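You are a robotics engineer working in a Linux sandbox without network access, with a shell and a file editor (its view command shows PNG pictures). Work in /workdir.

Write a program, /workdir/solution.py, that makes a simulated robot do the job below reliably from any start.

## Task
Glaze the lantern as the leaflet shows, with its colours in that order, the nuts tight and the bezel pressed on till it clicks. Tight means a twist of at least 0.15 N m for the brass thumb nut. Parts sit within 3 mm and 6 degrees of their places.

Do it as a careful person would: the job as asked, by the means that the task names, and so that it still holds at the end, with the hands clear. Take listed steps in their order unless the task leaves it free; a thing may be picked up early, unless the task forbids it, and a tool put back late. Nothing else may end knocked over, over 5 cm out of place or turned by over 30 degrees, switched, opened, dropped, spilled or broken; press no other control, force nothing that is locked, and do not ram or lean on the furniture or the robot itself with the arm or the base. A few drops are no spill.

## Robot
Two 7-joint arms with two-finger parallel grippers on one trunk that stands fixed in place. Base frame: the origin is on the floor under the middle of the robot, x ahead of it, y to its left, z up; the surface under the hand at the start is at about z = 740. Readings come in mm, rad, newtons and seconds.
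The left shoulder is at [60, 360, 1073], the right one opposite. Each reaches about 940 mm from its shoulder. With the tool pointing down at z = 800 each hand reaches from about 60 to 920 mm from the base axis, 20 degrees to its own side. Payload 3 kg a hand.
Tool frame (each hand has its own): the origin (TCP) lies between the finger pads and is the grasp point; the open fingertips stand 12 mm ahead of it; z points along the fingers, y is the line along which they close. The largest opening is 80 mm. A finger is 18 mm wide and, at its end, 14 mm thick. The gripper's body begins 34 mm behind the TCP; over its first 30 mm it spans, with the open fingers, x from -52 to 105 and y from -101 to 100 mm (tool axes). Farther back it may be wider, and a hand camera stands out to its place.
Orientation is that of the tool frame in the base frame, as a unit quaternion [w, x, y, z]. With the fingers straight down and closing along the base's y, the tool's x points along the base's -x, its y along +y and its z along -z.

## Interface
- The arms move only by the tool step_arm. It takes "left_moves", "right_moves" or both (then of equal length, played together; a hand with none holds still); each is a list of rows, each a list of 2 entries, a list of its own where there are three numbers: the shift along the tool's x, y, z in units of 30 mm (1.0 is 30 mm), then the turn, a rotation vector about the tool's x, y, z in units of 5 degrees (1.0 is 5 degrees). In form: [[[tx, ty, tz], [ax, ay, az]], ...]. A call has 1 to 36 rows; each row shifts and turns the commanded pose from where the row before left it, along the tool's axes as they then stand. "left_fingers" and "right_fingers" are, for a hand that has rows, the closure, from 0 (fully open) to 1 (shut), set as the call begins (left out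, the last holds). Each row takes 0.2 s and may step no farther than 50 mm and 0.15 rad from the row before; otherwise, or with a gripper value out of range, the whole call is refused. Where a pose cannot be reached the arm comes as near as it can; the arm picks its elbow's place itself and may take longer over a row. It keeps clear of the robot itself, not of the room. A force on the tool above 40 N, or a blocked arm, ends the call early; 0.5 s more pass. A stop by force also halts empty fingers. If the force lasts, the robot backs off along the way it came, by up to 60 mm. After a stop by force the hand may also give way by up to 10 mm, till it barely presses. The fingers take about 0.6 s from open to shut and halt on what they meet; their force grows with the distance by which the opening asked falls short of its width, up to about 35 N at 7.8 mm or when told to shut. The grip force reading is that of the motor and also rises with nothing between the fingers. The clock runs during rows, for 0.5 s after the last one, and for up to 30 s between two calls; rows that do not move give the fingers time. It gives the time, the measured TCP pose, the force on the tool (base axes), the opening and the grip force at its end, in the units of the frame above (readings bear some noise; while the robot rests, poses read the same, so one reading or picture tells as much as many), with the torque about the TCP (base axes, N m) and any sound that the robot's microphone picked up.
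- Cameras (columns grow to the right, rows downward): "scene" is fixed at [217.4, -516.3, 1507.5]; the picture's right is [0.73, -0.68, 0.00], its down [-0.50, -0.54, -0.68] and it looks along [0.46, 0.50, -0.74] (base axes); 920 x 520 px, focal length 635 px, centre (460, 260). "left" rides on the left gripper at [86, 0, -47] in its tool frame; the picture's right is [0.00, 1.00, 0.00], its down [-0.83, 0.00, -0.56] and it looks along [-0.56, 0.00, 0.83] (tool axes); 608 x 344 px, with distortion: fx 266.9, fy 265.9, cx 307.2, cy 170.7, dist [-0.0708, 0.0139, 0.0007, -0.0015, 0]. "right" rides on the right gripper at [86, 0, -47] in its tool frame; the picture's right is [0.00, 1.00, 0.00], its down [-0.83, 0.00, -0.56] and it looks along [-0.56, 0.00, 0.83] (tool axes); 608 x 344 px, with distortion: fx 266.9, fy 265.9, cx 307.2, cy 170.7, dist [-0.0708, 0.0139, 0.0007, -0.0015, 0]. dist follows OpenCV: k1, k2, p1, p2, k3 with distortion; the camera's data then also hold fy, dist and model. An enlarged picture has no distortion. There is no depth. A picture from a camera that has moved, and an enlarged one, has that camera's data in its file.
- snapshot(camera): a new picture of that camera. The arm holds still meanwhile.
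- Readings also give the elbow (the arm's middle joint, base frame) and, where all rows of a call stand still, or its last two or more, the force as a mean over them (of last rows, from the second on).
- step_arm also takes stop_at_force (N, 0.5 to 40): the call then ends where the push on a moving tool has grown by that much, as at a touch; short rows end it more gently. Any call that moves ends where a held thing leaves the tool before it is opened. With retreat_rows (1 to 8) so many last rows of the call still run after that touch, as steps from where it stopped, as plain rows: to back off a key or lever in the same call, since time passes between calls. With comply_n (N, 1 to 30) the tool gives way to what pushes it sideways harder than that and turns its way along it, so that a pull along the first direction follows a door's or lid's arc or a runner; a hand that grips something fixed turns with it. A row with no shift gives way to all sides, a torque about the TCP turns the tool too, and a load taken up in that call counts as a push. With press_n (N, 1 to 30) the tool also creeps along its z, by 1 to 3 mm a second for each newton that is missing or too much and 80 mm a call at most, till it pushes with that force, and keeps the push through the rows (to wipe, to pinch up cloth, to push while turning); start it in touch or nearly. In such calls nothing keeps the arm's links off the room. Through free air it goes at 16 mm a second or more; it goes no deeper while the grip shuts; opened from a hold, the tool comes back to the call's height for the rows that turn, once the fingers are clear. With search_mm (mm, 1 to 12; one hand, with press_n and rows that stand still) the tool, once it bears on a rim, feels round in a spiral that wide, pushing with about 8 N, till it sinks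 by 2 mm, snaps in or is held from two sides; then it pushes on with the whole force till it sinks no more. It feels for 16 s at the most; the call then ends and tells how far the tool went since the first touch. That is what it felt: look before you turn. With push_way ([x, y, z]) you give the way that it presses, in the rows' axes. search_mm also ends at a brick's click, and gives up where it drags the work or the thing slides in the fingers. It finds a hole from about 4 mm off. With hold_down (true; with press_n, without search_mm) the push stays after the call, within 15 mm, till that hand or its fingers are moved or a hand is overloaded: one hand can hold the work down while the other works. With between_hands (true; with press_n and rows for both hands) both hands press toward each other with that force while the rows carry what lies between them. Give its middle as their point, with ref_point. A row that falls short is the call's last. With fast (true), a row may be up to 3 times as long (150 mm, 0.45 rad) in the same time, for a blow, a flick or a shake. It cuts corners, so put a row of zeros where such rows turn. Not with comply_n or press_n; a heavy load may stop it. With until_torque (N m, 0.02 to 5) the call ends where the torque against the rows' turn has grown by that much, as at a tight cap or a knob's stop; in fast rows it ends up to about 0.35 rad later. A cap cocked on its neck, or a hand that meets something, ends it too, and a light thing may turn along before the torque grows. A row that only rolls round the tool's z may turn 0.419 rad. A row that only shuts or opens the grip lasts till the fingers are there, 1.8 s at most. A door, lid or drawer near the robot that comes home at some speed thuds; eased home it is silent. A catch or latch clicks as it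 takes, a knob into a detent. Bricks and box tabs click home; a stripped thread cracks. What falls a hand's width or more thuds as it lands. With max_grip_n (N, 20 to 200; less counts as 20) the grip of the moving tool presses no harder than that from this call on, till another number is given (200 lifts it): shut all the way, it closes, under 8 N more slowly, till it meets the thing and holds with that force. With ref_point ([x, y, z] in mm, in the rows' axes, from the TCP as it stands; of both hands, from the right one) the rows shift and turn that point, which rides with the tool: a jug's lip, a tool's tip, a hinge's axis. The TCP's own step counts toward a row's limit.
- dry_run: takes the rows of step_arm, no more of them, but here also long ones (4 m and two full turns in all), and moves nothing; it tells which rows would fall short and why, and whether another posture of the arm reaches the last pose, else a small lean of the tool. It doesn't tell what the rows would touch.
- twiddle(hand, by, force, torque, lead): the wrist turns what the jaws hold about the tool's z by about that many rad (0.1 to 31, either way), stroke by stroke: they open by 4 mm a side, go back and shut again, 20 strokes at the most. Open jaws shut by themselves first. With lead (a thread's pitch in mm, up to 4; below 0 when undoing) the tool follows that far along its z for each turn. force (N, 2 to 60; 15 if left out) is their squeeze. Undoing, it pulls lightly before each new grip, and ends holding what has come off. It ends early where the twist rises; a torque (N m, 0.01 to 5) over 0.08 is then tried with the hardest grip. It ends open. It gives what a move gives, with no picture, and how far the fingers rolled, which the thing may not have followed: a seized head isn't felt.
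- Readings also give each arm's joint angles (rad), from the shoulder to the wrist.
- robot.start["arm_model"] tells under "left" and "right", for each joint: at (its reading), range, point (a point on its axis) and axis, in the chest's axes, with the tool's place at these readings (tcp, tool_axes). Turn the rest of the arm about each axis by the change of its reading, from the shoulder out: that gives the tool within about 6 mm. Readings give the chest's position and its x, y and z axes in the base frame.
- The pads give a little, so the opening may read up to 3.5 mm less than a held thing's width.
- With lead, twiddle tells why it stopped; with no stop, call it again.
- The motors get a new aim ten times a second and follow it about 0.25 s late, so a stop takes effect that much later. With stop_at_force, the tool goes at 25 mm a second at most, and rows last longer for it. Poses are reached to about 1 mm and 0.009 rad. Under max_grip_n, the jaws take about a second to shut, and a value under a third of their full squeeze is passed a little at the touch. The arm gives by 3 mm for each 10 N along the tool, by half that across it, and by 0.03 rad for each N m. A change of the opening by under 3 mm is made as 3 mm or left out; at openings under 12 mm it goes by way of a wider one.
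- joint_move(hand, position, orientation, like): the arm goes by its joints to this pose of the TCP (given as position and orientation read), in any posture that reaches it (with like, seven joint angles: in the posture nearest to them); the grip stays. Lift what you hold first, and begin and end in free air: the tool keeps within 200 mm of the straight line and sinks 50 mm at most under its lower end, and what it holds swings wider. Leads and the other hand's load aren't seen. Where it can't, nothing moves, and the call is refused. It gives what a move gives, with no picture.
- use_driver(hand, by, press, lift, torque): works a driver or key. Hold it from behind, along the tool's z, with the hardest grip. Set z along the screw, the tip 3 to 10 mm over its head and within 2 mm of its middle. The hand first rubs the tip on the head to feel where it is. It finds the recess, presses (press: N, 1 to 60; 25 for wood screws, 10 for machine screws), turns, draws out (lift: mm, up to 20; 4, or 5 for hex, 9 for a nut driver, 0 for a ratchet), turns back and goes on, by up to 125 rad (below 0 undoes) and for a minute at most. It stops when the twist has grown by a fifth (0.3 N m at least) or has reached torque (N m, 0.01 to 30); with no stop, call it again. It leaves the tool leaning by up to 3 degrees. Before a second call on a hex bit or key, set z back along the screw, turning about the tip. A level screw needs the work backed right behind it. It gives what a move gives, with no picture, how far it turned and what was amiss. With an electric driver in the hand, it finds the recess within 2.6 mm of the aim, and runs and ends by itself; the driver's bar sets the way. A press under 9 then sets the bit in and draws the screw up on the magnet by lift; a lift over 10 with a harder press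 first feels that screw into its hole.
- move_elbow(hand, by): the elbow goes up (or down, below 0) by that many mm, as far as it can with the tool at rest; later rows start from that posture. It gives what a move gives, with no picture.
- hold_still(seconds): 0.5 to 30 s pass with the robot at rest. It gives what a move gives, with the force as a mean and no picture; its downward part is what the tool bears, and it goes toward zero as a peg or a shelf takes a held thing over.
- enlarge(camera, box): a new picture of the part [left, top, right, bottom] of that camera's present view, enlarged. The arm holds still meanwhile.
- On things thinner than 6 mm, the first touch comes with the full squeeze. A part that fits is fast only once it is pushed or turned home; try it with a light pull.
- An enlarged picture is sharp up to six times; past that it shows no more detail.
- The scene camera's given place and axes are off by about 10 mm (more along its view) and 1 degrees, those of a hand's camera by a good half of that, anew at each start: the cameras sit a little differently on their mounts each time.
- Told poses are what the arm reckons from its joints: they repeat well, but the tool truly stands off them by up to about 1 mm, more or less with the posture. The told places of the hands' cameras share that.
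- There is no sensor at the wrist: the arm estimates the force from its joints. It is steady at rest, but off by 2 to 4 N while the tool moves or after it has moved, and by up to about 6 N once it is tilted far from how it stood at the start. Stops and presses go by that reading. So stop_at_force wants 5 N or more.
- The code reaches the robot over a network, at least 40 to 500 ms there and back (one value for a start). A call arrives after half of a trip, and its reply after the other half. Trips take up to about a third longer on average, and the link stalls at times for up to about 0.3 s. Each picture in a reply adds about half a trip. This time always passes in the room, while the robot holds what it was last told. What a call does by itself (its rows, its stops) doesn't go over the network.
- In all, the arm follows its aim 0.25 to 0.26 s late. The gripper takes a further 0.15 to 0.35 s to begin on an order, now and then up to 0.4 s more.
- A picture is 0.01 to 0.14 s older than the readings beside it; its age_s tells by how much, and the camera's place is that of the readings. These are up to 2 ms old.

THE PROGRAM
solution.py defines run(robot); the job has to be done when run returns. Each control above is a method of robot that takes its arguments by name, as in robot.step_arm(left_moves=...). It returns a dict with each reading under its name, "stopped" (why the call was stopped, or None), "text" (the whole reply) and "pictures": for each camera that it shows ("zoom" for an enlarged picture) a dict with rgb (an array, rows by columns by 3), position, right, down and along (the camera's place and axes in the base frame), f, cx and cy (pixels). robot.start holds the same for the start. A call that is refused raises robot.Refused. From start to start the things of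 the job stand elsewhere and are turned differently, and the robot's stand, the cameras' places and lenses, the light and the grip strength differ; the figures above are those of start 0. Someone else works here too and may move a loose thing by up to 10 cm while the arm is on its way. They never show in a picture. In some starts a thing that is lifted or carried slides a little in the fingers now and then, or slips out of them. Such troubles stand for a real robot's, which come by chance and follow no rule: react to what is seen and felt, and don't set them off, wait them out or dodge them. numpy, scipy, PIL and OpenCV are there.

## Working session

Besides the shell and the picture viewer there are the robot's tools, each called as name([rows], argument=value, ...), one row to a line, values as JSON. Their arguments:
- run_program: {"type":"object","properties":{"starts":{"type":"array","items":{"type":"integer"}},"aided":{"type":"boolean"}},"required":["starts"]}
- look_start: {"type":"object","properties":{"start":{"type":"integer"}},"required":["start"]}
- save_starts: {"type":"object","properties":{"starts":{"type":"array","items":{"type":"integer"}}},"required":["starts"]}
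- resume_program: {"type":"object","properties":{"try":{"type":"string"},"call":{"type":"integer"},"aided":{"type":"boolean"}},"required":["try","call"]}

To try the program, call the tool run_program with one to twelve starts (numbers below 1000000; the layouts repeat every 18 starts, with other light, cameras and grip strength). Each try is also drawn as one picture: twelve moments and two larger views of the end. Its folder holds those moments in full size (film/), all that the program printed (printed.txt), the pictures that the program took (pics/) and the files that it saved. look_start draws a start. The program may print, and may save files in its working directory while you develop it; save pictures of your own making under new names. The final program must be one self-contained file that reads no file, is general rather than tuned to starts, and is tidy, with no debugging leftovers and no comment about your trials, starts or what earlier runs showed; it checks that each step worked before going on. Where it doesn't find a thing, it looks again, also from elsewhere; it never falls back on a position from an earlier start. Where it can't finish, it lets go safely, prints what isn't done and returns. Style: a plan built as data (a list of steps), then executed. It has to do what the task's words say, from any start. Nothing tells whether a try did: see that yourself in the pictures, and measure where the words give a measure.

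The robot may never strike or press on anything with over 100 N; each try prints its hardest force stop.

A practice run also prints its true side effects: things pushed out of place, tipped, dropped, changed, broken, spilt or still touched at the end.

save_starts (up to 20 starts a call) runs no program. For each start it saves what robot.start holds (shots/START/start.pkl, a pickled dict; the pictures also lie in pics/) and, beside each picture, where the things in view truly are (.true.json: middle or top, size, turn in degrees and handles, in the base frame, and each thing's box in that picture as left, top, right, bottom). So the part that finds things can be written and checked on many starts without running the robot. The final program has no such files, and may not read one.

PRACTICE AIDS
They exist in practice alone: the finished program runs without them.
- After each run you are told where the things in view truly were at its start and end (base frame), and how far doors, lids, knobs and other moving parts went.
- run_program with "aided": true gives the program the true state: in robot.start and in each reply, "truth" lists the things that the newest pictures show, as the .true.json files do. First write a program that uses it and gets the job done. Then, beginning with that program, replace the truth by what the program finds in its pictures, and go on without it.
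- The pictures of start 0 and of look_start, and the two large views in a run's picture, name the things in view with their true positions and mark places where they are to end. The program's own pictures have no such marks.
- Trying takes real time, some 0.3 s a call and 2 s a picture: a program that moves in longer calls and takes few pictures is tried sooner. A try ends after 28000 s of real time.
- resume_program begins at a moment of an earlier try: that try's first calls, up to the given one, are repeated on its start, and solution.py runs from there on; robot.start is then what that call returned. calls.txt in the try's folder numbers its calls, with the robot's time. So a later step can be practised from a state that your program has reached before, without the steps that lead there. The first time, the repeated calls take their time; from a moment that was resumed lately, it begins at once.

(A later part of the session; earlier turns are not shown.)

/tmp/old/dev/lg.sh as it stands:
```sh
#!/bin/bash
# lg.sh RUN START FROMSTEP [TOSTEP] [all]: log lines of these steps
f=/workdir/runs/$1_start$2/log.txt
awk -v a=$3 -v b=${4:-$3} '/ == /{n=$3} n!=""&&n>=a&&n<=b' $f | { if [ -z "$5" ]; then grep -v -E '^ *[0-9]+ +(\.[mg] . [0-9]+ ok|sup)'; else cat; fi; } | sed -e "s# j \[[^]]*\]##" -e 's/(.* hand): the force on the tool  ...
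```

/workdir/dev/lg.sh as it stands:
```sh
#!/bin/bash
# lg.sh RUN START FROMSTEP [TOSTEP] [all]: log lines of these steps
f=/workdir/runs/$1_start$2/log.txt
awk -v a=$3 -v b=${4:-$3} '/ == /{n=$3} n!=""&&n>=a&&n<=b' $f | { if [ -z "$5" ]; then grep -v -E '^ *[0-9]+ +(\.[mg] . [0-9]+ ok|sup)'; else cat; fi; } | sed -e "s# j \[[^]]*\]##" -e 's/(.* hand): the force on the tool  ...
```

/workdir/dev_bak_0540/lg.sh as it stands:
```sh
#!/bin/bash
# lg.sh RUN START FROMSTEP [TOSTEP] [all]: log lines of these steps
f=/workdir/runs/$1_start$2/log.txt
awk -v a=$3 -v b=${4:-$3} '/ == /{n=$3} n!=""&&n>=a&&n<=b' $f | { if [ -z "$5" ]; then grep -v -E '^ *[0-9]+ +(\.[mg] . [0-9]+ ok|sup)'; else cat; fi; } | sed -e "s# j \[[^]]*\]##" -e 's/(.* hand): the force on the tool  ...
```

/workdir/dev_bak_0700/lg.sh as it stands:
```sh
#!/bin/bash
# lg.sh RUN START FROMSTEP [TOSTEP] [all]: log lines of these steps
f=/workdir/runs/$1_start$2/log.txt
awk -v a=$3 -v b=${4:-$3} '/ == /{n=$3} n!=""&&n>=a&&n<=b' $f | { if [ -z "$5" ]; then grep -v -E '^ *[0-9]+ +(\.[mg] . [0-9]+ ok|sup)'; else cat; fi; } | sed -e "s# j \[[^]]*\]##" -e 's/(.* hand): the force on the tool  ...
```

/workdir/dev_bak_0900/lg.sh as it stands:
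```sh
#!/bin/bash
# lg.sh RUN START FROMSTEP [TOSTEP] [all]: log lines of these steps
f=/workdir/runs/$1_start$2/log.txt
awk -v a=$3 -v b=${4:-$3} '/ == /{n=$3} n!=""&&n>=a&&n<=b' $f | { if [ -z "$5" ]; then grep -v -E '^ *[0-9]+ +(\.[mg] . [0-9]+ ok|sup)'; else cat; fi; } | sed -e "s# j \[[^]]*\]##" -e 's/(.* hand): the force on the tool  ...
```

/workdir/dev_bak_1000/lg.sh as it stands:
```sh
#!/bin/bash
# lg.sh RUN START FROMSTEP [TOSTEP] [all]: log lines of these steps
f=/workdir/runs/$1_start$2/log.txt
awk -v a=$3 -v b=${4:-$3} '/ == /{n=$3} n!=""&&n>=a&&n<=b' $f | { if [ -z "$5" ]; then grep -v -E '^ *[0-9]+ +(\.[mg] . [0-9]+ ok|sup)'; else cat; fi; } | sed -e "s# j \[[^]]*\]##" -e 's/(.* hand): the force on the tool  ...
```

run_program(starts=[306,308,309,311,314,316,317,318,319,320,322,323], aided=true)

```text
start 306: the program ran to its end; ended at 1329 s after 726 calls; force stops 1, the hardest at 40 N; side effects: none; picture: runs/029_start306/film.png
truly, at the start (base frame, mm): battery candle middle [750.0, 200.0, 805.0], turned 0.0 degrees; glass chimney middle [842.0, 180.0, 807.0], turned 0.0 degrees; orange lantern pane middle [670.0, 205.0, 795.0], turned -90.0 degrees; leaded frieze middle [670.0, -405.0, 775.0], turned -90.0 degrees; green lantern pane middle [670.0, 25.0, 795.0], turned -90.0 degrees; leaded frieze middle [670.0, -225.0, 775.0], turned -90.0 degrees; blue lantern pane middle [670.0, 115.0, 795.0], turned -90.0 degrees; leaded frieze middle [670.0, -315.0, 775.0], turned -90.0 degrees; orange lantern pane middle [605.0, 115.0, 795.0], turned -90.0 degrees; leaded frieze middle [605.0, -315.0, 775.0], turned -90.0 degrees; green lantern pane middle [605.0, 205.0, 795.0], turned -90.0 degrees; leaded frieze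 middle [605.0, -405.0, 775.0], turned -90.0 degrees; blue lantern pane middle [605.0, 25.0, 795.0], turned -90.0 degrees; leaded frieze middle [605.0, -225.0, 775.0], turned -90.0 degrees; lantern roof middle [798.0, -345.0, 779.0], turned -90.0 degrees; red glass roundel middle [750.0, 100.0, 780.0], turned 0.0 degrees
truly, at the end (base frame, mm): battery candle middle [772.0, -101.0, 819.0], turned 0.0 degrees; glass chimney middle [771.0, -100.0, 821.0], turned 29.0 degrees; orange lantern pane middle [711.0, -100.0, 809.0], turned -91.0 degrees; green lantern pane middle [741.0, -153.0, 809.0], turned -31.0 degrees; leaded frieze middle [802.0, -153.0, 859.0], turned -150.0 degrees; blue lantern pane middle [802.0, -154.0, 809.0], turned -150.0 degrees; orange lantern pane middle [832.0, -102.0, 809.0], turned -91.0 degrees; green lantern pane middle [803.0, -48.0, 809.0], turned 150.0 degrees; leaded frieze middle [741.0, -153.0, 859.0], turned -30.0 degrees; blue lantern pane middle [742.0, -48.0, 809.0], turned -151.0 degrees; lantern roof middle [772.0, -101.0, 895.0], turned -90.0 degrees; red glass roundel middle [772.0, -101.0, 914.0], turned 0.0 degrees; brass thumb nut middle [711.0, -65.0, 887.0], turned 58.0 degrees; brass thumb nut middle [771.0, -171.0, 887.0], turned 73.0 degrees; brass thumb nut middle [832.0, -66.0, 887.0], turned -42.0 degrees; brass bezel middle [772.0, -101.0, 910.0], turned -16.0 degrees
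The lantern is glazed.

start 308: the program ran to its end; ended at 1363 s after 739 calls; force stops 1, the hardest at 40 N; side effects: none; picture: runs/029_start308/film.png
truly, at the start (base frame, mm): battery candle middle [750.0, 150.0, 805.0], turned 0.0 degrees; glass chimney middle [842.0, 130.0, 807.0], turned 0.0 degrees; orange lantern pane middle [670.0, 155.0, 795.0], turned -90.0 degrees; leaded frieze middle [670.0, -455.0, 775.0], turned -90.0 degrees; green lantern pane middle [670.0, -25.0, 795.0], turned -90.0 degrees; leaded frieze middle [670.0, -275.0, 775.0], turned -90.0 degrees; blue lantern pane middle [670.0, 65.0, 795.0], turned -90.0 degrees; leaded frieze middle [670.0, -365.0, 775.0], turned -90.0 degrees; orange lantern pane middle [605.0, 65.0, 795.0], turned -90.0 degrees; leaded frieze middle [605.0, -365.0, 775.0], turned -90.0 degrees; green lantern pane middle [605.0, 155.0, 795.0], turned -90.0 degrees; leaded frieze middle [605.0, -455.0, 775.0], turned -90.0 degrees; blue lantern pane middle [605.0, -25.0, 795.0], turned -90.0 degrees; leaded frieze middle [605.0, -275.0, 775.0], turned -90.0 degrees; lantern roof middle [798.0, -395.0, 779.0], turned -90.0 degrees; red glass roundel middle [750.0, 50.0, 780.0], turned 0.0 degrees
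truly, at the end (base frame, mm): battery candle middle [772.0, -150.0, 819.0], turned 0.0 degrees; glass chimney middle [772.0, -150.0, 821.0], turned 15.0 degrees; orange lantern pane middle [832.0, -150.0, 809.0], turned -90.0 degrees; green lantern pane middle [801.0, -97.0, 809.0], turned -30.0 degrees; leaded frieze middle [802.0, -202.0, 859.0], turned -150.0 degrees; blue lantern pane middle [741.0, -97.0, 809.0], turned -150.0 degrees; leaded frieze middle [741.0, -202.0, 859.0], turned 150.0 degrees; orange lantern pane middle [711.0, -150.0, 809.0], turned -90.0 degrees; green lantern pane middle [741.0, -202.0, 809.0], turned -30.0 degrees; blue lantern pane middle [802.0, -202.0, 809.0], turned -150.0 degrees; leaded frieze middle [801.0, -97.0, 859.0], turned -29.0 degrees; lantern roof middle [771.0, -150.0, 895.0], turned -89.0 degrees; red glass roundel middle [771.0, -151.0, 914.0], turned 15.0 degrees; brass thumb nut middle [710.0, -115.0, 887.0], turned 55.0 degrees; brass thumb nut middle [832.0, -115.0, 887.0], turned 1.0 degrees; brass thumb nut middle [771.0, -220.0, 887.0], turned 20.0 degrees
The lantern is glazed.

start 309: the program ran to its end; ended at 1350 s after 727 calls; force stops 1, the hardest at 40 N; side effects: none; picture: runs/029_start309/film.png
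truly, at the start (base frame, mm): battery candle middle [750.0, 150.0, 805.0], turned 0.0 degrees; glass chimney middle [842.0, 130.0, 807.0], turned 0.0 degrees; orange lantern pane middle [670.0, 155.0, 795.0], turned -90.0 degrees; leaded frieze middle [670.0, -455.0, 775.0], turned -90.0 degrees; green lantern pane middle [670.0, -25.0, 795.0], turned -90.0 degrees; leaded frieze middle [670.0, -275.0, 775.0], turned -90.0 degrees; blue lantern pane middle [670.0, 65.0, 795.0], turned -90.0 degrees; leaded frieze middle [670.0, -365.0, 775.0], turned -90.0 degrees; orange lantern pane middle [605.0, 65.0, 795.0], turned -90.0 degrees; leaded frieze middle [605.0, -365.0, 775.0], turned -90.0 degrees; green lantern pane middle [605.0, 155.0, 795.0], turned -90.0 degrees; leaded frieze middle [605.0, -455.0, 775.0], turned -90.0 degrees; blue lantern pane middle [605.0, -25.0, 795.0], turned -90.0 degrees; leaded frieze middle [605.0, -275.0, 775.0], turned -90.0 degrees; lantern roof middle [798.0, -395.0, 779.0], turned -90.0 degrees; red glass roundel middle [750.0, 50.0, 780.0], turned 0.0 degrees
truly, at the end (base frame, mm): battery candle middle [769.0, -151.0, 819.0], turned 0.0 degrees; glass chimney middle [770.0, -150.0, 821.0], turned 33.0 degrees; orange lantern pane middle [830.0, -151.0, 809.0], turned -91.0 degrees; green lantern pane middle [739.0, -202.0, 809.0], turned -30.0 degrees; leaded frieze middle [800.0, -203.0, 859.0], turned -151.0 degrees; blue lantern pane middle [800.0, -203.0, 809.0], turned -150.0 degrees; orange lantern pane middle [709.0, -150.0, 809.0], turned -91.0 degrees; green lantern pane middle [800.0, -98.0, 809.0], turned -30.0 degrees; leaded frieze middle [739.0, -202.0, 859.0], turned 150.0 degrees; blue lantern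 pane middle [740.0, -97.0, 809.0], turned -150.0 degrees; lantern roof middle [769.0, -150.0, 895.0], turned -90.0 degrees; red glass roundel middle [769.0, -150.0, 914.0], turned 0.0 degrees; brass thumb nut middle [709.0, -115.0, 887.0], turned 66.0 degrees; brass thumb nut middle [769.0, -220.0, 887.0], turned 76.0 degrees; brass thumb nut middle [830.0, -116.0, 887.0], turned -13.0 degrees; brass bezel middle [769.0, -150.0, 910.0], turned 15.0 degrees
The lantern is glazed.

start 311: the program ran to its end; ended at 1325 s after 712 calls; force stops 1, the hardest at 40 N; side effects: none; picture: runs/029_start311/film.png
truly, at the start (base frame, mm): battery candle middle [750.0, 100.0, 805.0], turned 0.0 degrees; glass chimney middle [842.0, 80.0, 807.0], turned 0.0 degrees; orange lantern pane middle [670.0, 105.0, 795.0], turned -90.0 degrees; leaded frieze middle [670.0, -505.0, 775.0], turned -90.0 degrees; green lantern pane middle [670.0, -75.0, 795.0], turned -90.0 degrees; leaded frieze middle [670.0, -325.0, 775.0], turned -90.0 degrees; blue lantern pane middle [670.0, 15.0, 795.0], turned -90.0 degrees; leaded frieze middle [670.0, -415.0, 775.0], turned -90.0 degrees; orange lantern pane middle [605.0, 15.0, 795.0], turned -90.0 degrees; leaded frieze middle [605.0, -415.0, 775.0], turned -90.0 degrees; green lantern pane middle [605.0, 105.0, 795.0], turned -90.0 degrees; leaded frieze middle [605.0, -505.0, 775.0], turned -90.0 degrees; blue lantern pane middle [605.0, -75.0, 795.0], turned -90.0 degrees; leaded frieze middle [605.0, -325.0, 775.0], turned -90.0 degrees; lantern roof middle [798.0, -445.0, 779.0], turned -90.0 degrees; red glass roundel middle [750.0, 0.0, 780.0], turned 0.0 degrees
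truly, at the end (base frame, mm): battery candle middle [770.0, -201.0, 819.0], turned -16.0 degrees; glass chimney middle [769.0, -201.0, 821.0], turned 29.0 degrees; orange lantern pane middle [709.0, -200.0, 809.0], turned 89.0 degrees; leaded frieze middle [709.0, -200.0, 859.0], turned -91.0 degrees; green lantern pane middle [800.0, -148.0, 809.0], turned -30.0 degrees; leaded frieze middle [800.0, -148.0, 859.0], turned -31.0 degrees; blue lantern pane middle [740.0, -148.0, 809.0], turned -151.0 degrees; leaded frieze middle [799.0, -253.0, 859.0], turned -151.0 degrees; orange lantern pane middle [830.0, -201.0, 809.0], turned 89.0 degrees; green lantern pane middle [739.0, -252.0, 809.0], turned -31.0 degrees; leaded frieze middle [739.0, -252.0, 859.0], turned 149.0 degrees; blue lantern pane middle [800.0, -253.0, 809.0], turned -150.0 degrees; lantern roof middle [770.0, -201.0, 895.0], turned -91.0 degrees; red glass roundel middle [770.0, -201.0, 914.0], turned -16.0 degrees; brass thumb nut middle [709.0, -165.0, 887.0], turned 55.0 degrees; brass thumb nut middle [769.0, -271.0, 887.0], turned 78.0 degrees
The lantern is glazed.

start 314: the program ran to its end; ended at 1254 s after 722 calls; force stops 0; side effects: none; picture: runs/029_start314/film.png
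truly, at the start (base frame, mm): battery candle middle [750.0, 50.0, 805.0], turned 0.0 degrees; glass chimney middle [842.0, 30.0, 807.0], turned 0.0 degrees; orange lantern pane middle [670.0, 55.0, 795.0], turned -90.0 degrees; leaded frieze middle [670.0, -555.0, 775.0], turned -90.0 degrees; green lantern pane middle [670.0, -125.0, 795.0], turned -90.0 degrees; leaded frieze middle [670.0, -375.0, 775.0], turned -90.0 degrees; blue lantern pane middle [670.0, -35.0, 795.0], turned -90.0 degrees; leaded frieze middle [670.0, -465.0, 775.0], turned -90.0 degrees; orange lantern pane middle [605.0, -35.0, 795.0], turned -90.0 degrees; leaded frieze middle [605.0, -465.0, 775.0], turned -90.0 degrees; green lantern pane middle [605.0, 55.0, 795.0], turned -90.0 degrees; leaded frieze middle [605.0, -555.0, 775.0], turned -90.0 degrees; blue lantern pane middle [605.0, -125.0, 795.0], turned -90.0 degrees; leaded frieze middle [605.0, -375.0, 775.0], turned -90.0 degrees; lantern roof middle [798.0, -495.0, 779.0], turned -90.0 degrees; red glass roundel middle [750.0, -50.0, 780.0], turned 0.0 degrees
truly, at the end (base frame, mm): battery candle middle [771.0, -250.0, 819.0], turned -1.0 degrees; glass chimney middle [770.0, -251.0, 821.0], turned 14.0 degrees; orange lantern pane middle [710.0, -249.0, 809.0], turned 89.0 degrees; leaded frieze middle [710.0, -250.0, 859.0], turned -91.0 degrees; green lantern pane middle [740.0, -303.0, 809.0], turned -30.0 degrees; leaded frieze middle [831.0, -251.0, 859.0], turned -91.0 degrees; blue lantern pane middle [741.0, -198.0, 809.0], turned -150.0 degrees; leaded frieze middle [800.0, -303.0, 859.0], turned -151.0 degrees; orange lantern pane middle [831.0, -252.0, 809.0], turned 89.0 degrees; green lantern pane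 middle [801.0, -198.0, 809.0], turned -31.0 degrees; leaded frieze middle [740.0, -303.0, 859.0], turned 150.0 degrees; blue lantern pane middle [800.0, -303.0, 809.0], turned -150.0 degrees; lantern roof middle [771.0, -251.0, 895.0], turned -91.0 degrees; red glass roundel middle [771.0, -251.0, 914.0], turned -16.0 degrees; brass thumb nut middle [710.0, -215.0, 887.0], turned -123.0 degrees; brass thumb nut middle [770.0, -320.0, 887.0], turned 84.0 degrees
The lantern is glazed.

start 316: the program ran to its end; ended at 1384 s after 745 calls; force stops 0; side effects: none; picture: runs/029_start316/film.png
truly, at the start (base frame, mm): battery candle middle [750.0, 100.0, 805.0], turned 0.0 degrees; glass chimney middle [842.0, 80.0, 807.0], turned 0.0 degrees; orange lantern pane middle [670.0, 105.0, 795.0], turned -90.0 degrees; leaded frieze middle [670.0, -505.0, 775.0], turned -90.0 degrees; green lantern pane middle [670.0, -75.0, 795.0], turned -90.0 degrees; leaded frieze middle [670.0, -325.0, 775.0], turned -90.0 degrees; blue lantern pane middle [670.0, 15.0, 795.0], turned -90.0 degrees; leaded frieze middle [670.0, -415.0, 775.0], turned -90.0 degrees; orange lantern pane middle [605.0, 15.0, 795.0], turned -90.0 degrees; leaded frieze middle [605.0, -415.0, 775.0], turned -90.0 degrees; green lantern pane middle [605.0, 105.0, 795.0], turned -90.0 degrees; leaded frieze middle [605.0, -505.0, 775.0], turned -90.0 degrees; blue lantern pane middle [605.0, -75.0, 795.0], turned -90.0 degrees; leaded frieze middle [605.0, -325.0, 775.0], turned -90.0 degrees; lantern roof middle [798.0, -445.0, 779.0], turned -90.0 degrees; red glass roundel middle [750.0, 0.0, 780.0], turned 0.0 degrees
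truly, at the end (base frame, mm): battery candle middle [769.0, -200.0, 819.0], turned -15.0 degrees; glass chimney middle [769.0, -199.0, 821.0], turned 30.0 degrees; orange lantern pane middle [829.0, -198.0, 809.0], turned 91.0 degrees; leaded frieze middle [739.0, -253.0, 859.0], turned 151.0 degrees; green lantern pane middle [799.0, -146.0, 809.0], turned -29.0 degrees; blue lantern pane middle [738.0, -147.0, 809.0], turned -149.0 degrees; leaded frieze middle [800.0, -252.0, 859.0], turned -149.0 degrees; orange lantern pane middle [709.0, -200.0, 809.0], turned 91.0 degrees; green lantern pane middle [740.0, -252.0, 809.0], turned -29.0 degrees; leaded frieze middle [708.0, -201.0, 859.0], turned -89.0 degrees; blue lantern pane middle [800.0, -252.0, 809.0], turned -149.0 degrees; lantern roof middle [769.0, -199.0, 895.0], turned -90.0 degrees; red glass roundel middle [769.0, -199.0, 914.0], turned -16.0 degrees; brass thumb nut middle [770.0, -269.0, 887.0], turned -10.0 degrees; brass thumb nut middle [829.0, -164.0, 887.0], turned 13.0 degrees; brass thumb nut middle [708.0, -165.0, 887.0], turned -96.0 degrees
The lantern is glazed.

start 317: the program ran to its end; ended at 1291 s after 727 calls; force stops 0; side effects: none; picture: runs/029_start317/film.png
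truly, at the start (base frame, mm): battery candle middle [750.0, 250.0, 805.0], turned 0.0 degrees; glass chimney middle [842.0, 230.0, 807.0], turned 0.0 degrees; orange lantern pane middle [670.0, 255.0, 795.0], turned -90.0 degrees; leaded frieze middle [670.0, -355.0, 775.0], turned -90.0 degrees; green lantern pane middle [670.0, 75.0, 795.0], turned -90.0 degrees; leaded frieze middle [670.0, -175.0, 775.0], turned -90.0 degrees; blue lantern pane middle [670.0, 165.0, 795.0], turned -90.0 degrees; leaded frieze middle [670.0, -265.0, 775.0], turned -90.0 degrees; orange lantern pane middle [605.0, 165.0, 795.0], turned -90.0 degrees; leaded frieze middle [605.0, -265.0, 775.0], turned -90.0 degrees; green lantern pane middle [605.0, 255.0, 795.0], turned -90.0 degrees; leaded frieze middle [605.0, -355.0, 775.0], turned -90.0 degrees; blue lantern pane middle [605.0, 75.0, 795.0], turned -90.0 degrees; leaded frieze middle [605.0, -175.0, 775.0], turned -90.0 degrees; lantern roof middle [798.0, -295.0, 779.0], turned -90.0 degrees; red glass roundel middle [750.0, 150.0, 780.0], turned 0.0 degrees
truly, at the end (base frame, mm): battery candle middle [771.0, -51.0, 819.0], turned 29.0 degrees; glass chimney middle [770.0, -53.0, 821.0], turned -1.0 degrees; orange lantern pane middle [710.0, -50.0, 809.0], turned -91.0 degrees; leaded frieze middle [739.0, -104.0, 859.0], turned -31.0 degrees; green lantern pane middle [739.0, -104.0, 809.0], turned -31.0 degrees; leaded frieze middle [799.0, -105.0, 859.0], turned -151.0 degrees; blue lantern pane middle [741.0, 1.0, 809.0], turned 29.0 degrees; leaded frieze middle [710.0, -50.0, 859.0], turned -91.0 degrees; orange lantern pane middle [831.0, -53.0, 809.0], turned -91.0 degrees; leaded frieze middle [741.0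, 2.0, 859.0], turned -151.0 degrees; green lantern pane middle [802.0, 0.0, 809.0], turned -31.0 degrees; blue lantern pane middle [800.0, -104.0, 809.0], turned -151.0 degrees; leaded frieze middle [802.0, 0.0, 859.0], turned -31.0 degrees; lantern roof middle [771.0, -51.0, 895.0], turned -91.0 degrees; red glass roundel middle [771.0, -51.0, 914.0], turned -1.0 degrees; brass thumb nut middle [710.0, -15.0, 887.0], turned 52.0 degrees
The lantern is glazed.

start 318: the program ran to its end; ended at 992 s after 541 calls; force stops 0; side effects: none; picture: runs/029_start318/film.png
truly, at the start (base frame, mm): battery candle middle [750.0, 250.0, 805.0], turned 0.0 degrees; glass chimney middle [842.0, 230.0, 807.0], turned 0.0 degrees; orange lantern pane middle [670.0, 255.0, 795.0], turned -90.0 degrees; leaded frieze middle [670.0, -355.0, 775.0], turned -90.0 degrees; green lantern pane middle [670.0, 75.0, 795.0], turned -90.0 degrees; leaded frieze middle [670.0, -175.0, 775.0], turned -90.0 degrees; blue lantern pane middle [670.0, 165.0, 795.0], turned -90.0 degrees; leaded frieze middle [670.0, -265.0, 775.0], turned -90.0 degrees; orange lantern pane middle [605.0, 165.0, 795.0], turned -90.0 degrees; leaded frieze middle [605.0, -265.0, 775.0], turned -90.0 degrees; green lantern pane middle [605.0, 255.0, 795.0], turned -90.0 degrees; leaded frieze middle [605.0, -355.0, 775.0], turned -90.0 degrees; blue lantern pane middle [605.0, 75.0, 795.0], turned -90.0 degrees; leaded frieze middle [605.0, -175.0, 775.0], turned -90.0 degrees; lantern roof middle [798.0, -295.0, 779.0], turned -90.0 degrees; red glass roundel middle [750.0, 150.0, 780.0], turned 0.0 degrees
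truly, at the end (base frame, mm): battery candle middle [772.0, -50.0, 819.0], turned 25.0 degrees; glass chimney middle [772.0, -50.0, 821.0], turned 14.0 degrees; orange lantern pane middle [711.0, -49.0, 809.0], turned -90.0 degrees; green lantern pane middle [740.0, -102.0, 809.0], turned -31.0 degrees; leaded frieze middle [801.0, -103.0, 859.0], turned -151.0 degrees; blue lantern pane middle [743.0, 3.0, 809.0], turned 29.0 degrees; orange lantern pane middle [832.0, -51.0, 809.0], turned -91.0 degrees; green lantern pane middle [803.0, 2.0, 809.0], turned -30.0 degrees; blue lantern pane middle [801.0, -103.0, 809.0], turned -151.0 degrees; leaded frieze middle [803.0, 2.0, 859.0], turned -30.0 degrees; lantern roof middle [772.0, -50.0, 895.0], turned -91.0 degrees; red glass roundel middle [750.0, 150.0, 780.0], turned 0.0 degrees; brass thumb nut middle [833.0, -16.0, 887.0], turned 47.0 degrees; brass thumb nut middle [620.0, -50.0, 768.0], turned 0.0 degrees; brass thumb nut middle [620.0, -105.0, 768.0], turned 0.0 degrees; brass bezel middle [842.0, 125.0, 770.0], turned 0.0 degrees
Stopped: the nut does not get tight. Not fitted: nut, nut, nut, roundel, bezel.

start 319: the program ran to its end; ended at 1410 s after 780 calls; force stops 0; side effects: none; picture: runs/029_start319/film.png
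truly, at the start (base frame, mm): battery candle middle [800.0, 250.0, 805.0], turned 0.0 degrees; glass chimney middle [892.0, 230.0, 807.0], turned 0.0 degrees; orange lantern pane middle [720.0, 255.0, 795.0], turned -90.0 degrees; leaded frieze middle [720.0, -355.0, 775.0], turned -90.0 degrees; green lantern pane middle [720.0, 75.0, 795.0], turned -90.0 degrees; leaded frieze middle [720.0, -175.0, 775.0], turned -90.0 degrees; blue lantern pane middle [720.0, 165.0, 795.0], turned -90.0 degrees; leaded frieze middle [720.0, -265.0, 775.0], turned -90.0 degrees; orange lantern pane middle [655.0, 165.0, 795.0], turned -90.0 degrees; leaded frieze middle [655.0, -265.0, 775.0], turned -90.0 degrees; green lantern pane middle [655.0, 255.0, 795.0], turned -90.0 degrees; leaded frieze middle [655.0, -355.0, 775.0], turned -90.0 degrees; blue lantern pane middle [655.0, 75.0, 795.0], turned -90.0 degrees; leaded frieze middle [655.0, -175.0, 775.0], turned -90.0 degrees; lantern roof middle [848.0, -295.0, 779.0], turned -90.0 degrees; red glass roundel middle [800.0, 150.0, 780.0], turned 0.0 degrees
truly, at the end (base frame, mm): battery candle middle [786.0, -70.0, 819.0], turned -1.0 degrees; glass chimney middle [786.0, -71.0, 821.0], turned -16.0 degrees; orange lantern pane middle [725.0, -69.0, 809.0], turned -91.0 degrees; green lantern pane middle [755.0, -122.0, 809.0], turned -30.0 degrees; leaded frieze middle [755.0, -123.0, 859.0], turned -31.0 degrees; blue lantern pane middle [757.0, -17.0, 809.0], turned 29.0 degrees; orange lantern pane middle [846.0, -71.0, 809.0], turned -91.0 degrees; green lantern pane middle [817.0, -18.0, 809.0], turned -31.0 degrees; blue lantern pane middle [815.0, -123.0, 809.0], turned -151.0 degrees; leaded frieze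 middle [815.0, -123.0, 859.0], turned -151.0 degrees; lantern roof middle [786.0, -70.0, 895.0], turned -91.0 degrees; red glass roundel middle [785.0, -70.0, 914.0], turned 14.0 degrees; brass thumb nut middle [785.0, -140.0, 887.0], turned 61.0 degrees; brass thumb nut middle [726.0, -34.0, 887.0], turned 27.0 degrees; brass thumb nut middle [847.0, -36.0, 887.0], turned -34.0 degrees; brass bezel middle [786.0, -70.0, 910.0], turned 15.0 degrees
The lantern is glazed.

start 320: the program ran to its end; ended at 1424 s after 713 calls; force stops 1, the hardest at 40 N; side effects: none; picture: runs/029_start320/film.png
truly, at the start (base frame, mm): battery candle middle [750.0, 250.0, 805.0], turned 0.0 degrees; glass chimney middle [842.0, 230.0, 807.0], turned 0.0 degrees; orange lantern pane middle [670.0, 255.0, 795.0], turned -90.0 degrees; leaded frieze middle [670.0, -355.0, 775.0], turned -90.0 degrees; green lantern pane middle [670.0, 75.0, 795.0], turned -90.0 degrees; leaded frieze middle [670.0, -175.0, 775.0], turned -90.0 degrees; blue lantern pane middle [670.0, 165.0, 795.0], turned -90.0 degrees; leaded frieze middle [670.0, -265.0, 775.0], turned -90.0 degrees; orange lantern pane middle [605.0, 165.0, 795.0], turned -90.0 degrees; leaded frieze middle [605.0, -265.0, 775.0], turned -90.0 degrees; green lantern pane middle [605.0, 255.0, 795.0], turned -90.0 degrees; leaded frieze middle [605.0, -355.0, 775.0], turned -90.0 degrees; blue lantern pane middle [605.0, 75.0, 795.0], turned -90.0 degrees; leaded frieze middle [605.0, -175.0, 775.0], turned -90.0 degrees; lantern roof middle [798.0, -295.0, 779.0], turned -90.0 degrees; red glass roundel middle [750.0, 150.0, 780.0], turned 0.0 degrees
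truly, at the end (base frame, mm): battery candle middle [771.0, -50.0, 819.0], turned 29.0 degrees; glass chimney middle [772.0, -50.0, 821.0], turned 15.0 degrees; orange lantern pane middle [711.0, -49.0, 809.0], turned -90.0 degrees; green lantern pane middle [741.0, -102.0, 809.0], turned -30.0 degrees; leaded frieze middle [802.0, -102.0, 859.0], turned -151.0 degrees; blue lantern pane middle [742.0, 3.0, 809.0], turned 30.0 degrees; leaded frieze middle [741.0, -102.0, 859.0], turned -30.0 degrees; orange lantern pane middle [832.0, -50.0, 809.0], turned -90.0 degrees; green lantern pane middle [802.0, 2.0, 809.0], turned -30.0 degrees; blue lantern pane middle [802.0, -102.0, 809.0], turned -150.0 degrees; leaded frieze middle [803.0, 2.0, 859.0], turned -30.0 degrees; lantern roof middle [772.0, -51.0, 895.0], turned -90.0 degrees; red glass roundel middle [772.0, -51.0, 914.0], turned -1.0 degrees; brass thumb nut middle [711.0, -14.0, 887.0], turned 68.0 degrees; brass thumb nut middle [771.0, -120.0, 887.0], turned 66.0 degrees; brass thumb nut middle [832.0, -15.0, 887.0], turned -33.0 degrees
The lantern is glazed.

start 322: the program ran to its end; ended at 1312 s after 748 calls; force stops 0; side effects: none; picture: runs/029_start322/film.png
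truly, at the start (base frame, mm): battery candle middle [750.0, 50.0, 805.0], turned 0.0 degrees; glass chimney middle [842.0, 30.0, 807.0], turned 0.0 degrees; orange lantern pane middle [670.0, 55.0, 795.0], turned -90.0 degrees; leaded frieze middle [670.0, -555.0, 775.0], turned -90.0 degrees; green lantern pane middle [670.0, -125.0, 795.0], turned -90.0 degrees; leaded frieze middle [670.0, -375.0, 775.0], turned -90.0 degrees; blue lantern pane middle [670.0, -35.0, 795.0], turned -90.0 degrees; leaded frieze middle [670.0, -465.0, 775.0], turned -90.0 degrees; orange lantern pane middle [605.0, -35.0, 795.0], turned -90.0 degrees; leaded frieze middle [605.0, -465.0, 775.0], turned -90.0 degrees; green lantern pane middle [605.0, 55.0, 795.0], turned -90.0 degrees; leaded frieze middle [605.0, -555.0, 775.0], turned -90.0 degrees; blue lantern pane middle [605.0, -125.0, 795.0], turned -90.0 degrees; leaded frieze middle [605.0, -375.0, 775.0], turned -90.0 degrees; lantern roof middle [798.0, -495.0, 779.0], turned -90.0 degrees; red glass roundel middle [750.0, -50.0, 780.0], turned 0.0 degrees
truly, at the end (base frame, mm): battery candle middle [771.0, -251.0, 819.0], turned 15.0 degrees; glass chimney middle [771.0, -251.0, 821.0], turned 30.0 degrees; orange lantern pane middle [831.0, -251.0, 809.0], turned 89.0 degrees; leaded frieze middle [710.0, -249.0, 859.0], turned -91.0 degrees; green lantern pane middle [740.0, -303.0, 809.0], turned -31.0 degrees; leaded frieze middle [832.0, -252.0, 859.0], turned -91.0 degrees; blue lantern pane middle [741.0, -198.0, 809.0], turned -150.0 degrees; leaded frieze middle [800.0, -303.0, 859.0], turned -151.0 degrees; orange lantern pane middle [710.0, -250.0, 809.0], turned 89.0 degrees; green lantern pane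 middle [802.0, -198.0, 809.0], turned -31.0 degrees; leaded frieze middle [740.0, -303.0, 859.0], turned 149.0 degrees; blue lantern pane middle [800.0, -303.0, 809.0], turned -151.0 degrees; lantern roof middle [771.0, -251.0, 895.0], turned -91.0 degrees; red glass roundel middle [772.0, -251.0, 914.0], turned -17.0 degrees; brass thumb nut middle [770.0, -320.0, 887.0], turned -4.0 degrees; brass thumb nut middle [711.0, -215.0, 887.0], turned -46.0 degrees
The lantern is glazed.

start 323: the program ran to its end; ended at 1041 s after 593 calls; force stops 0; side effects: none; picture: runs/029_start323/film.png
truly, at the start (base frame, mm): battery candle middle [750.0, 250.0, 805.0], turned 0.0 degrees; glass chimney middle [842.0, 230.0, 807.0], turned 0.0 degrees; orange lantern pane middle [670.0, 255.0, 795.0], turned -90.0 degrees; leaded frieze middle [670.0, -355.0, 775.0], turned -90.0 degrees; green lantern pane middle [670.0, 75.0, 795.0], turned -90.0 degrees; leaded frieze middle [670.0, -175.0, 775.0], turned -90.0 degrees; blue lantern pane middle [670.0, 165.0, 795.0], turned -90.0 degrees; leaded frieze middle [670.0, -265.0, 775.0], turned -90.0 degrees; orange lantern pane middle [605.0, 165.0, 795.0], turned -90.0 degrees; leaded frieze middle [605.0, -265.0, 775.0], turned -90.0 degrees; green lantern pane middle [605.0, 255.0, 795.0], turned -90.0 degrees; leaded frieze middle [605.0, -355.0, 775.0], turned -90.0 degrees; blue lantern pane middle [605.0, 75.0, 795.0], turned -90.0 degrees; leaded frieze middle [605.0, -175.0, 775.0], turned -90.0 degrees; lantern roof middle [798.0, -295.0, 779.0], turned -90.0 degrees; red glass roundel middle [750.0, 150.0, 780.0], turned 0.0 degrees
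truly, at the end (base frame, mm): battery candle middle [771.0, -50.0, 819.0], turned 29.0 degrees; glass chimney middle [771.0, -49.0, 821.0], turned 0.0 degrees; orange lantern pane middle [710.0, -50.0, 809.0], turned -90.0 degrees; green lantern pane middle [740.0, -102.0, 809.0], turned -30.0 degrees; leaded frieze middle [801.0, -102.0, 859.0], turned -150.0 degrees; blue lantern pane middle [741.0, 3.0, 809.0], turned 30.0 degrees; orange lantern pane middle [831.0, -49.0, 809.0], turned -90.0 degrees; green lantern pane middle [801.0, 3.0, 809.0], turned -30.0 degrees; blue lantern pane middle [801.0, -102.0, 809.0], turned -150.0 degrees; leaded frieze middle [801.0, 3.0, 859.0], turned -30.0 degrees; lantern roof middle [770.0, -50.0, 895.0], turned -90.0 degrees; red glass roundel middle [750.0, 150.0, 780.0], turned 0.0 degrees; brass thumb nut middle [620.0, 5.0, 768.0], turned 0.0 degrees; brass thumb nut middle [616.0, -55.0, 768.0], turned 1.0 degrees; brass thumb nut middle [832.0, -15.0, 887.0], turned -31.0 degrees; brass bezel middle [842.0, 125.0, 770.0], turned 0.0 degrees
Stopped: the nut does not get tight. Not fitted: nut, nut, nut, roundel, bezel.
```

```bash
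cd /workdir; for s in 306 308 309 311 320; do echo == $s; grep -B2 "limit at" runs/029_start$s/log.txt | grep -v "   sup" | sed -e "s# j \[[^]]*\]##" | cut -c1-140; grep -B400 "limit at" runs/029_start$s/log.txt | grep " == " | tail -1 | cut -c1-100; done; for s in 318 323; do echo == $s; grep " == 15" runs/029_start$s/log.txt;  dev/lg.sh 029 $s 15 15 | grep "\.T" | cut -c1-120 | awk 'NR%3==0 || NR>38' | cut -d' ' -f2-8,14-26; done
```

```text
== 306
1311    .F l 8 ok [771.5 -99.0 919.5] y-60 e [0.2 0.5 2.0] 0.1 F [-2 2 1] Tz 0.35 Tt 0.29 gap 58.8 
1316    HEARD ['heard: snap']
1316    .F l 34 NO [772.0 -100.0 914.2] y-60 e [0.7 -0.5 30.7] 1.0 F [-2 4 0] Tz 0.43 Tt 0.46 gap 58.8 row 23 (left hand): the force on the 
1286 == 19 bezel -0 left cost 7 w59 tilt 25 drop 0.0 stroke 0 from [70 176] call 705 wall 4720
== 308
1344    .F l 8 NO [769.5 -148.6 920.6] y-29 e [0.3 -0.3 2.8] 0.1 F [3 2 1] Tz -0.06 Tt 0.08 gap 58.6 row 8 (left hand): the force on the too
1349    HEARD ['heard: snap']
1349    .F l 34 NO [769.6 -148.7 916.7] y-29 e [0.1 -0.1 30.1] 1.2 F [1 1 1] Tz 0.03 Tt 0.09 gap 58.6 row 24 (left hand): the force on the t
1319 == 19 bezel -0 left cost 10 w59 tilt 30 drop 0.0 stroke 0 from [73 175] call 717 wall 4729
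== 309
1330    .F l 8 ok [767.0 -149.5 920.4] y-30 e [-0.4 0.0 1.6] 0.2 F [-0 3 2] Tz -0.08 Tt 0.11 gap 58.6 
1335    HEARD ['heard: snap']
1335    .F l 34 NO [768.2 -150.1 913.1] y-30 e [0.8 -0.6 28.3] 1.0 F [2 2 -1] Tz -0.05 Tt 0.11 gap 58.7 row 25 (left hand): the force on the
1306 == 19 bezel -0 left cost 9 w59 tilt 30 drop 0.0 stroke 0 from [70 175] call 704 wall 4686
== 311
1306    .F r 7 ok [769.4 -194.5 919.4] y90 e [-0.5 0.2 0.8] 0.4 F [2 -1 2] Tz -0.01 Tt 0.31 gap 58.2 
1311    HEARD ['heard: snap']
1311    .F r 34 NO [769.2 -193.7 911.7] y90 e [-0.7 1.0 27.1] 0.8 F [-4 1 0] Tz 0.16 Tt 0.24 gap 57.9 row 22 (right hand): the force on the 
1279 == 19 bezel -0 right cost 12 w59 tilt -40 drop 0.0 stroke 0 from [75 174] call 691 wall 4565
== 320
1403    .F l 8 ok [772.7 -50.2 918.8] y-45 e [0.3 -0.1 1.7] 0.1 F [3 3 1] Tz 0.10 Tt 0.16 gap 58.0 
1409    HEARD ['heard: snap']
1409    .F l 34 NO [774.1 -51.2 913.1] y-46 e [1.7 -1.1 30.0] 0.8 F [0 4 1] Tz -0.06 Tt 0.05 gap 58.0 row 26 (left hand): the force on the t
1384 == 19 bezel -0 left cost 5 w59 tilt 15 drop 0.0 stroke 0 from [68 174] call 693 wall 4909
== 318
 534 == 15 nut -0 right cost 40 w22 tilt 20 drop 0.0 stroke 85 from [-149 55] call 297 wall 1947
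587 .T r 11 ok [830.0 -15.2 -1.0] 0.2 F [9 4 1] Tz 0.02 Tt 0.06 gap 21.2 
612 .T r 11 ok [829.7 -15.0 0.3] 0.2 F [-6 -4 3] Tz 0.01 Tt 0.04 gap 20.5 
638 .T r 11 ok [830.5 -15.4 -0.2] 0.3 F [1 2 3] Tz -0.20 Tt -0.22 gap 20.5 
662 .T r 11 ok [830.5 -15.2 1.1] 0.5 F [5 2 3] Tz -0.16 Tt 0.00 gap 20.5 
685 .T r 11 ok [830.9 -15.1 0.5] 0.3 F [9 2 2] Tz -0.15 Tt -0.05 gap 21.2 
712 .T r 11 ok [829.8 -15.0 -0.4] 0.3 F [0 0 2] Tz -0.06 Tt -0.03 gap 21.2 
735 .T r 11 ok [828.6 -14.7 -0.9] 0.6 F [-11 -2 4] Tz -0.19 Tt -0.12 gap 21.2 
760 .T r 11 ok [831.1 -15.5 -0.3] 0.4 F [9 4 -0] Tz -0.25 Tt -0.17 gap 20.9 
780 .T r 11 NO [830.7 -17.2 -0.3] 68.5 F [0 2 1] Tz -0.11 Tt -0.07 gap 20.5 row
802 .T r 11 ok [830.1 -15.4 -0.3] 0.3 F [0 1 4] Tz -0.09 Tt -0.09 gap 20.5 
822 .T r 11 ok [830.8 -15.4 0.2] 0.3 F [1 1 -0] Tz -0.08 Tt -0.03 gap 20.7 
843 .T r 11 NO [830.3 -17.6 0.0] 64.5 F [2 -1 1] Tz -0.01 Tt 0.02 gap 20.5 row
864 .T r 11 ok [830.8 -15.5 0.5] 0.5 F [2 6 0] Tz -0.03 Tt -0.02 gap 20.7 
870 .T r 11 NO [830.8 -17.3 0.0] 62.4 F [2 -1 1] Tz 0.42 Tt 0.44 gap 20.5 row
877 .T r 11 ok [831.2 -15.5 0.4] 0.3 F [-1 2 1] Tz -0.24 Tt -0.08 gap 20.7 
884 .T r 11 ok [831.6 -15.6 0.2] 0.3 F [-0 -0 2] Tz -0.20 Tt -0.13 gap 20.7 
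890 .T r 11 NO [831.2 -16.9 0.3] 62.3 F [-0 1 1] Tz 0.14 Tt 0.15 gap 20.5 row
897 .T r 11 ok [831.5 -15.5 0.4] 0.4 F [0 0 4] Tz -0.24 Tt -0.16 gap 20.7 
904 .T r 11 NO [831.4 -16.0 0.3] 25.6 F [1 2 -1] Tz -0.05 Tt 0.04 gap 20.5 row
910 .T r 11 NO [831.1 -17.1 0.0] 62.2 F [0 -0 2] Tz 0.23 Tt 0.20 gap 20.5 row
917 .T r 11 ok [831.9 -15.5 0.2] 0.2 F [-0 1 0] Tz -0.01 Tt 0.10 gap 20.7 
926 .T r 11 ok [832.1 -15.7 0.5] 0.2 F [1 0 4] Tz -0.18 Tt -0.04 gap 20.7 
934 .T r 11 ok [831.8 -15.7 0.7] 0.2 F [0 1 3] Tz -0.34 Tt -0.23 gap 20.7 
941 .T r 11 NO [832.2 -16.0 0.4] 50.3 F [-1 3 -1] Tz -0.11 Tt -0.07 gap 20.9 row
948 .T r 11 ok [831.3 -15.3 0.1] 0.3 F [1 0 1] Tz -0.21 Tt -0.09 gap 20.9 
954 .T r 11 NO [832.4 -16.4 -0.4] 75.4 F [1 2 -0] Tz -0.20 Tt -0.13 gap 20.9 row
959 .T r 11 NO [831.7 -16.6 0.1] 58.2 F [0 1 0] Tz 0.18 Tt 0.27 gap 20.5 row
966 .T r 11 ok [831.8 -15.6 0.3] 0.2 F [-2 -1 1] Tz -0.07 Tt -0.04 gap 20.9 
974 .T r 11 ok [831.2 -15.2 0.5] 0.3 F [-0 -0 1] Tz -0.14 Tt -0.04 gap 20.9 
982 .T r 11 NO [831.1 -17.5 0.0] 58.7 F [-1 3 1] Tz 0.18 Tt 0.18 gap 20.5 row
== 323
 494 == 15 nut -0 right cost 38 w22 tilt 20 drop 0.0 stroke 90 from [-150 -0] call 289 wall 1756
 648 == 15 nut -0 right cost 38 w22 tilt 20 drop 0.0 stroke 90 from [-149 -53] call 388 wall 2253
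711 .T r 12 ok [829.6 -14.5 -0.6] 0.2 F [-2 2 -0] Tz -0.02 Tt -0.04 gap 21.5 
733 .T r 12 ok [828.6 -14.3 -1.8] 0.4 F [-4 1 -1] Tz 0.00 Tt -0.07 gap 20.8 
756 .T r 12 ok [829.4 -14.3 1.0] 0.2 F [-3 -1 3] Tz 0.06 Tt 0.06 gap 21.2 
782 .T r 12 ok [829.0 -14.0 -0.1] 0.4 F [-6 -0 -1] Tz -0.01 Tt -0.03 gap 20.5 
803 .T r 12 ok [830.7 -14.6 -0.9] 0.6 F [3 3 1] Tz 0.01 Tt -0.02 gap 21.5 
826 .T r 12 ok [830.5 -14.5 -1.7] 0.2 F [-1 -1 -6] Tz 0.00 Tt -0.16 gap 20.5 
849 .T r 12 ok [829.6 -14.1 -0.4] 0.7 F [-8 1 -2] Tz 0.02 Tt 0.02 gap 21.2 
874 .T r 12 ok [829.6 -14.0 -0.4] 0.5 F [-3 -0 0] Tz -0.03 Tt -0.04 gap 20.8 
897 .T r 12 ok [830.3 -14.5 0.0] 0.4 F [0 2 -0] Tz 0.03 Tt -0.00 gap 20.8 
918 .T r 12 ok [830.5 -14.2 0.5] 0.2 F [2 -1 -1] Tz -0.05 Tt -0.06 gap 21.0 
942 .T r 12 ok [829.9 -14.0 0.0] 0.3 F [2 2 -0] Tz 0.11 Tt 0.02 gap 21.0 
968 .T r 12 ok [829.8 -14.0 0.1] 0.3 F [-3 -2 0] Tz 0.06 Tt -0.02 gap 21.0 
988 .T r 12 ok [830.9 -14.3 0.2] 0.2 F [0 2 1] Tz 0.02 Tt -0.04 gap 21.0 
997 .T r 12 ok [830.5 -14.2 0.6] 0.2 F [-2 1 -1] Tz 0.01 Tt -0.06 gap 21.0 
.T r 12 ok [831.2 -14.9 899.0] 0.3 F [-3 -0 -1] Tz 0.06 Tt 0.04 gap 21.0 
.T r 12 ok [830.5 -14.2 898.8] 0.1 F [-3 2 0] Tz 0.12 Tt 0.06 gap 21.0 
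.T r 12 ok [830.3 -14.0 898.1] 0.2 F [-2 -2 -0] Tz 0.01 Tt -0.01 gap 21.2 
.T r 12 ok [830.6 -14.3 897.9] 0.3 F [-2 -1 1] Tz -0.07 Tt -0.09 gap 21.2 
```

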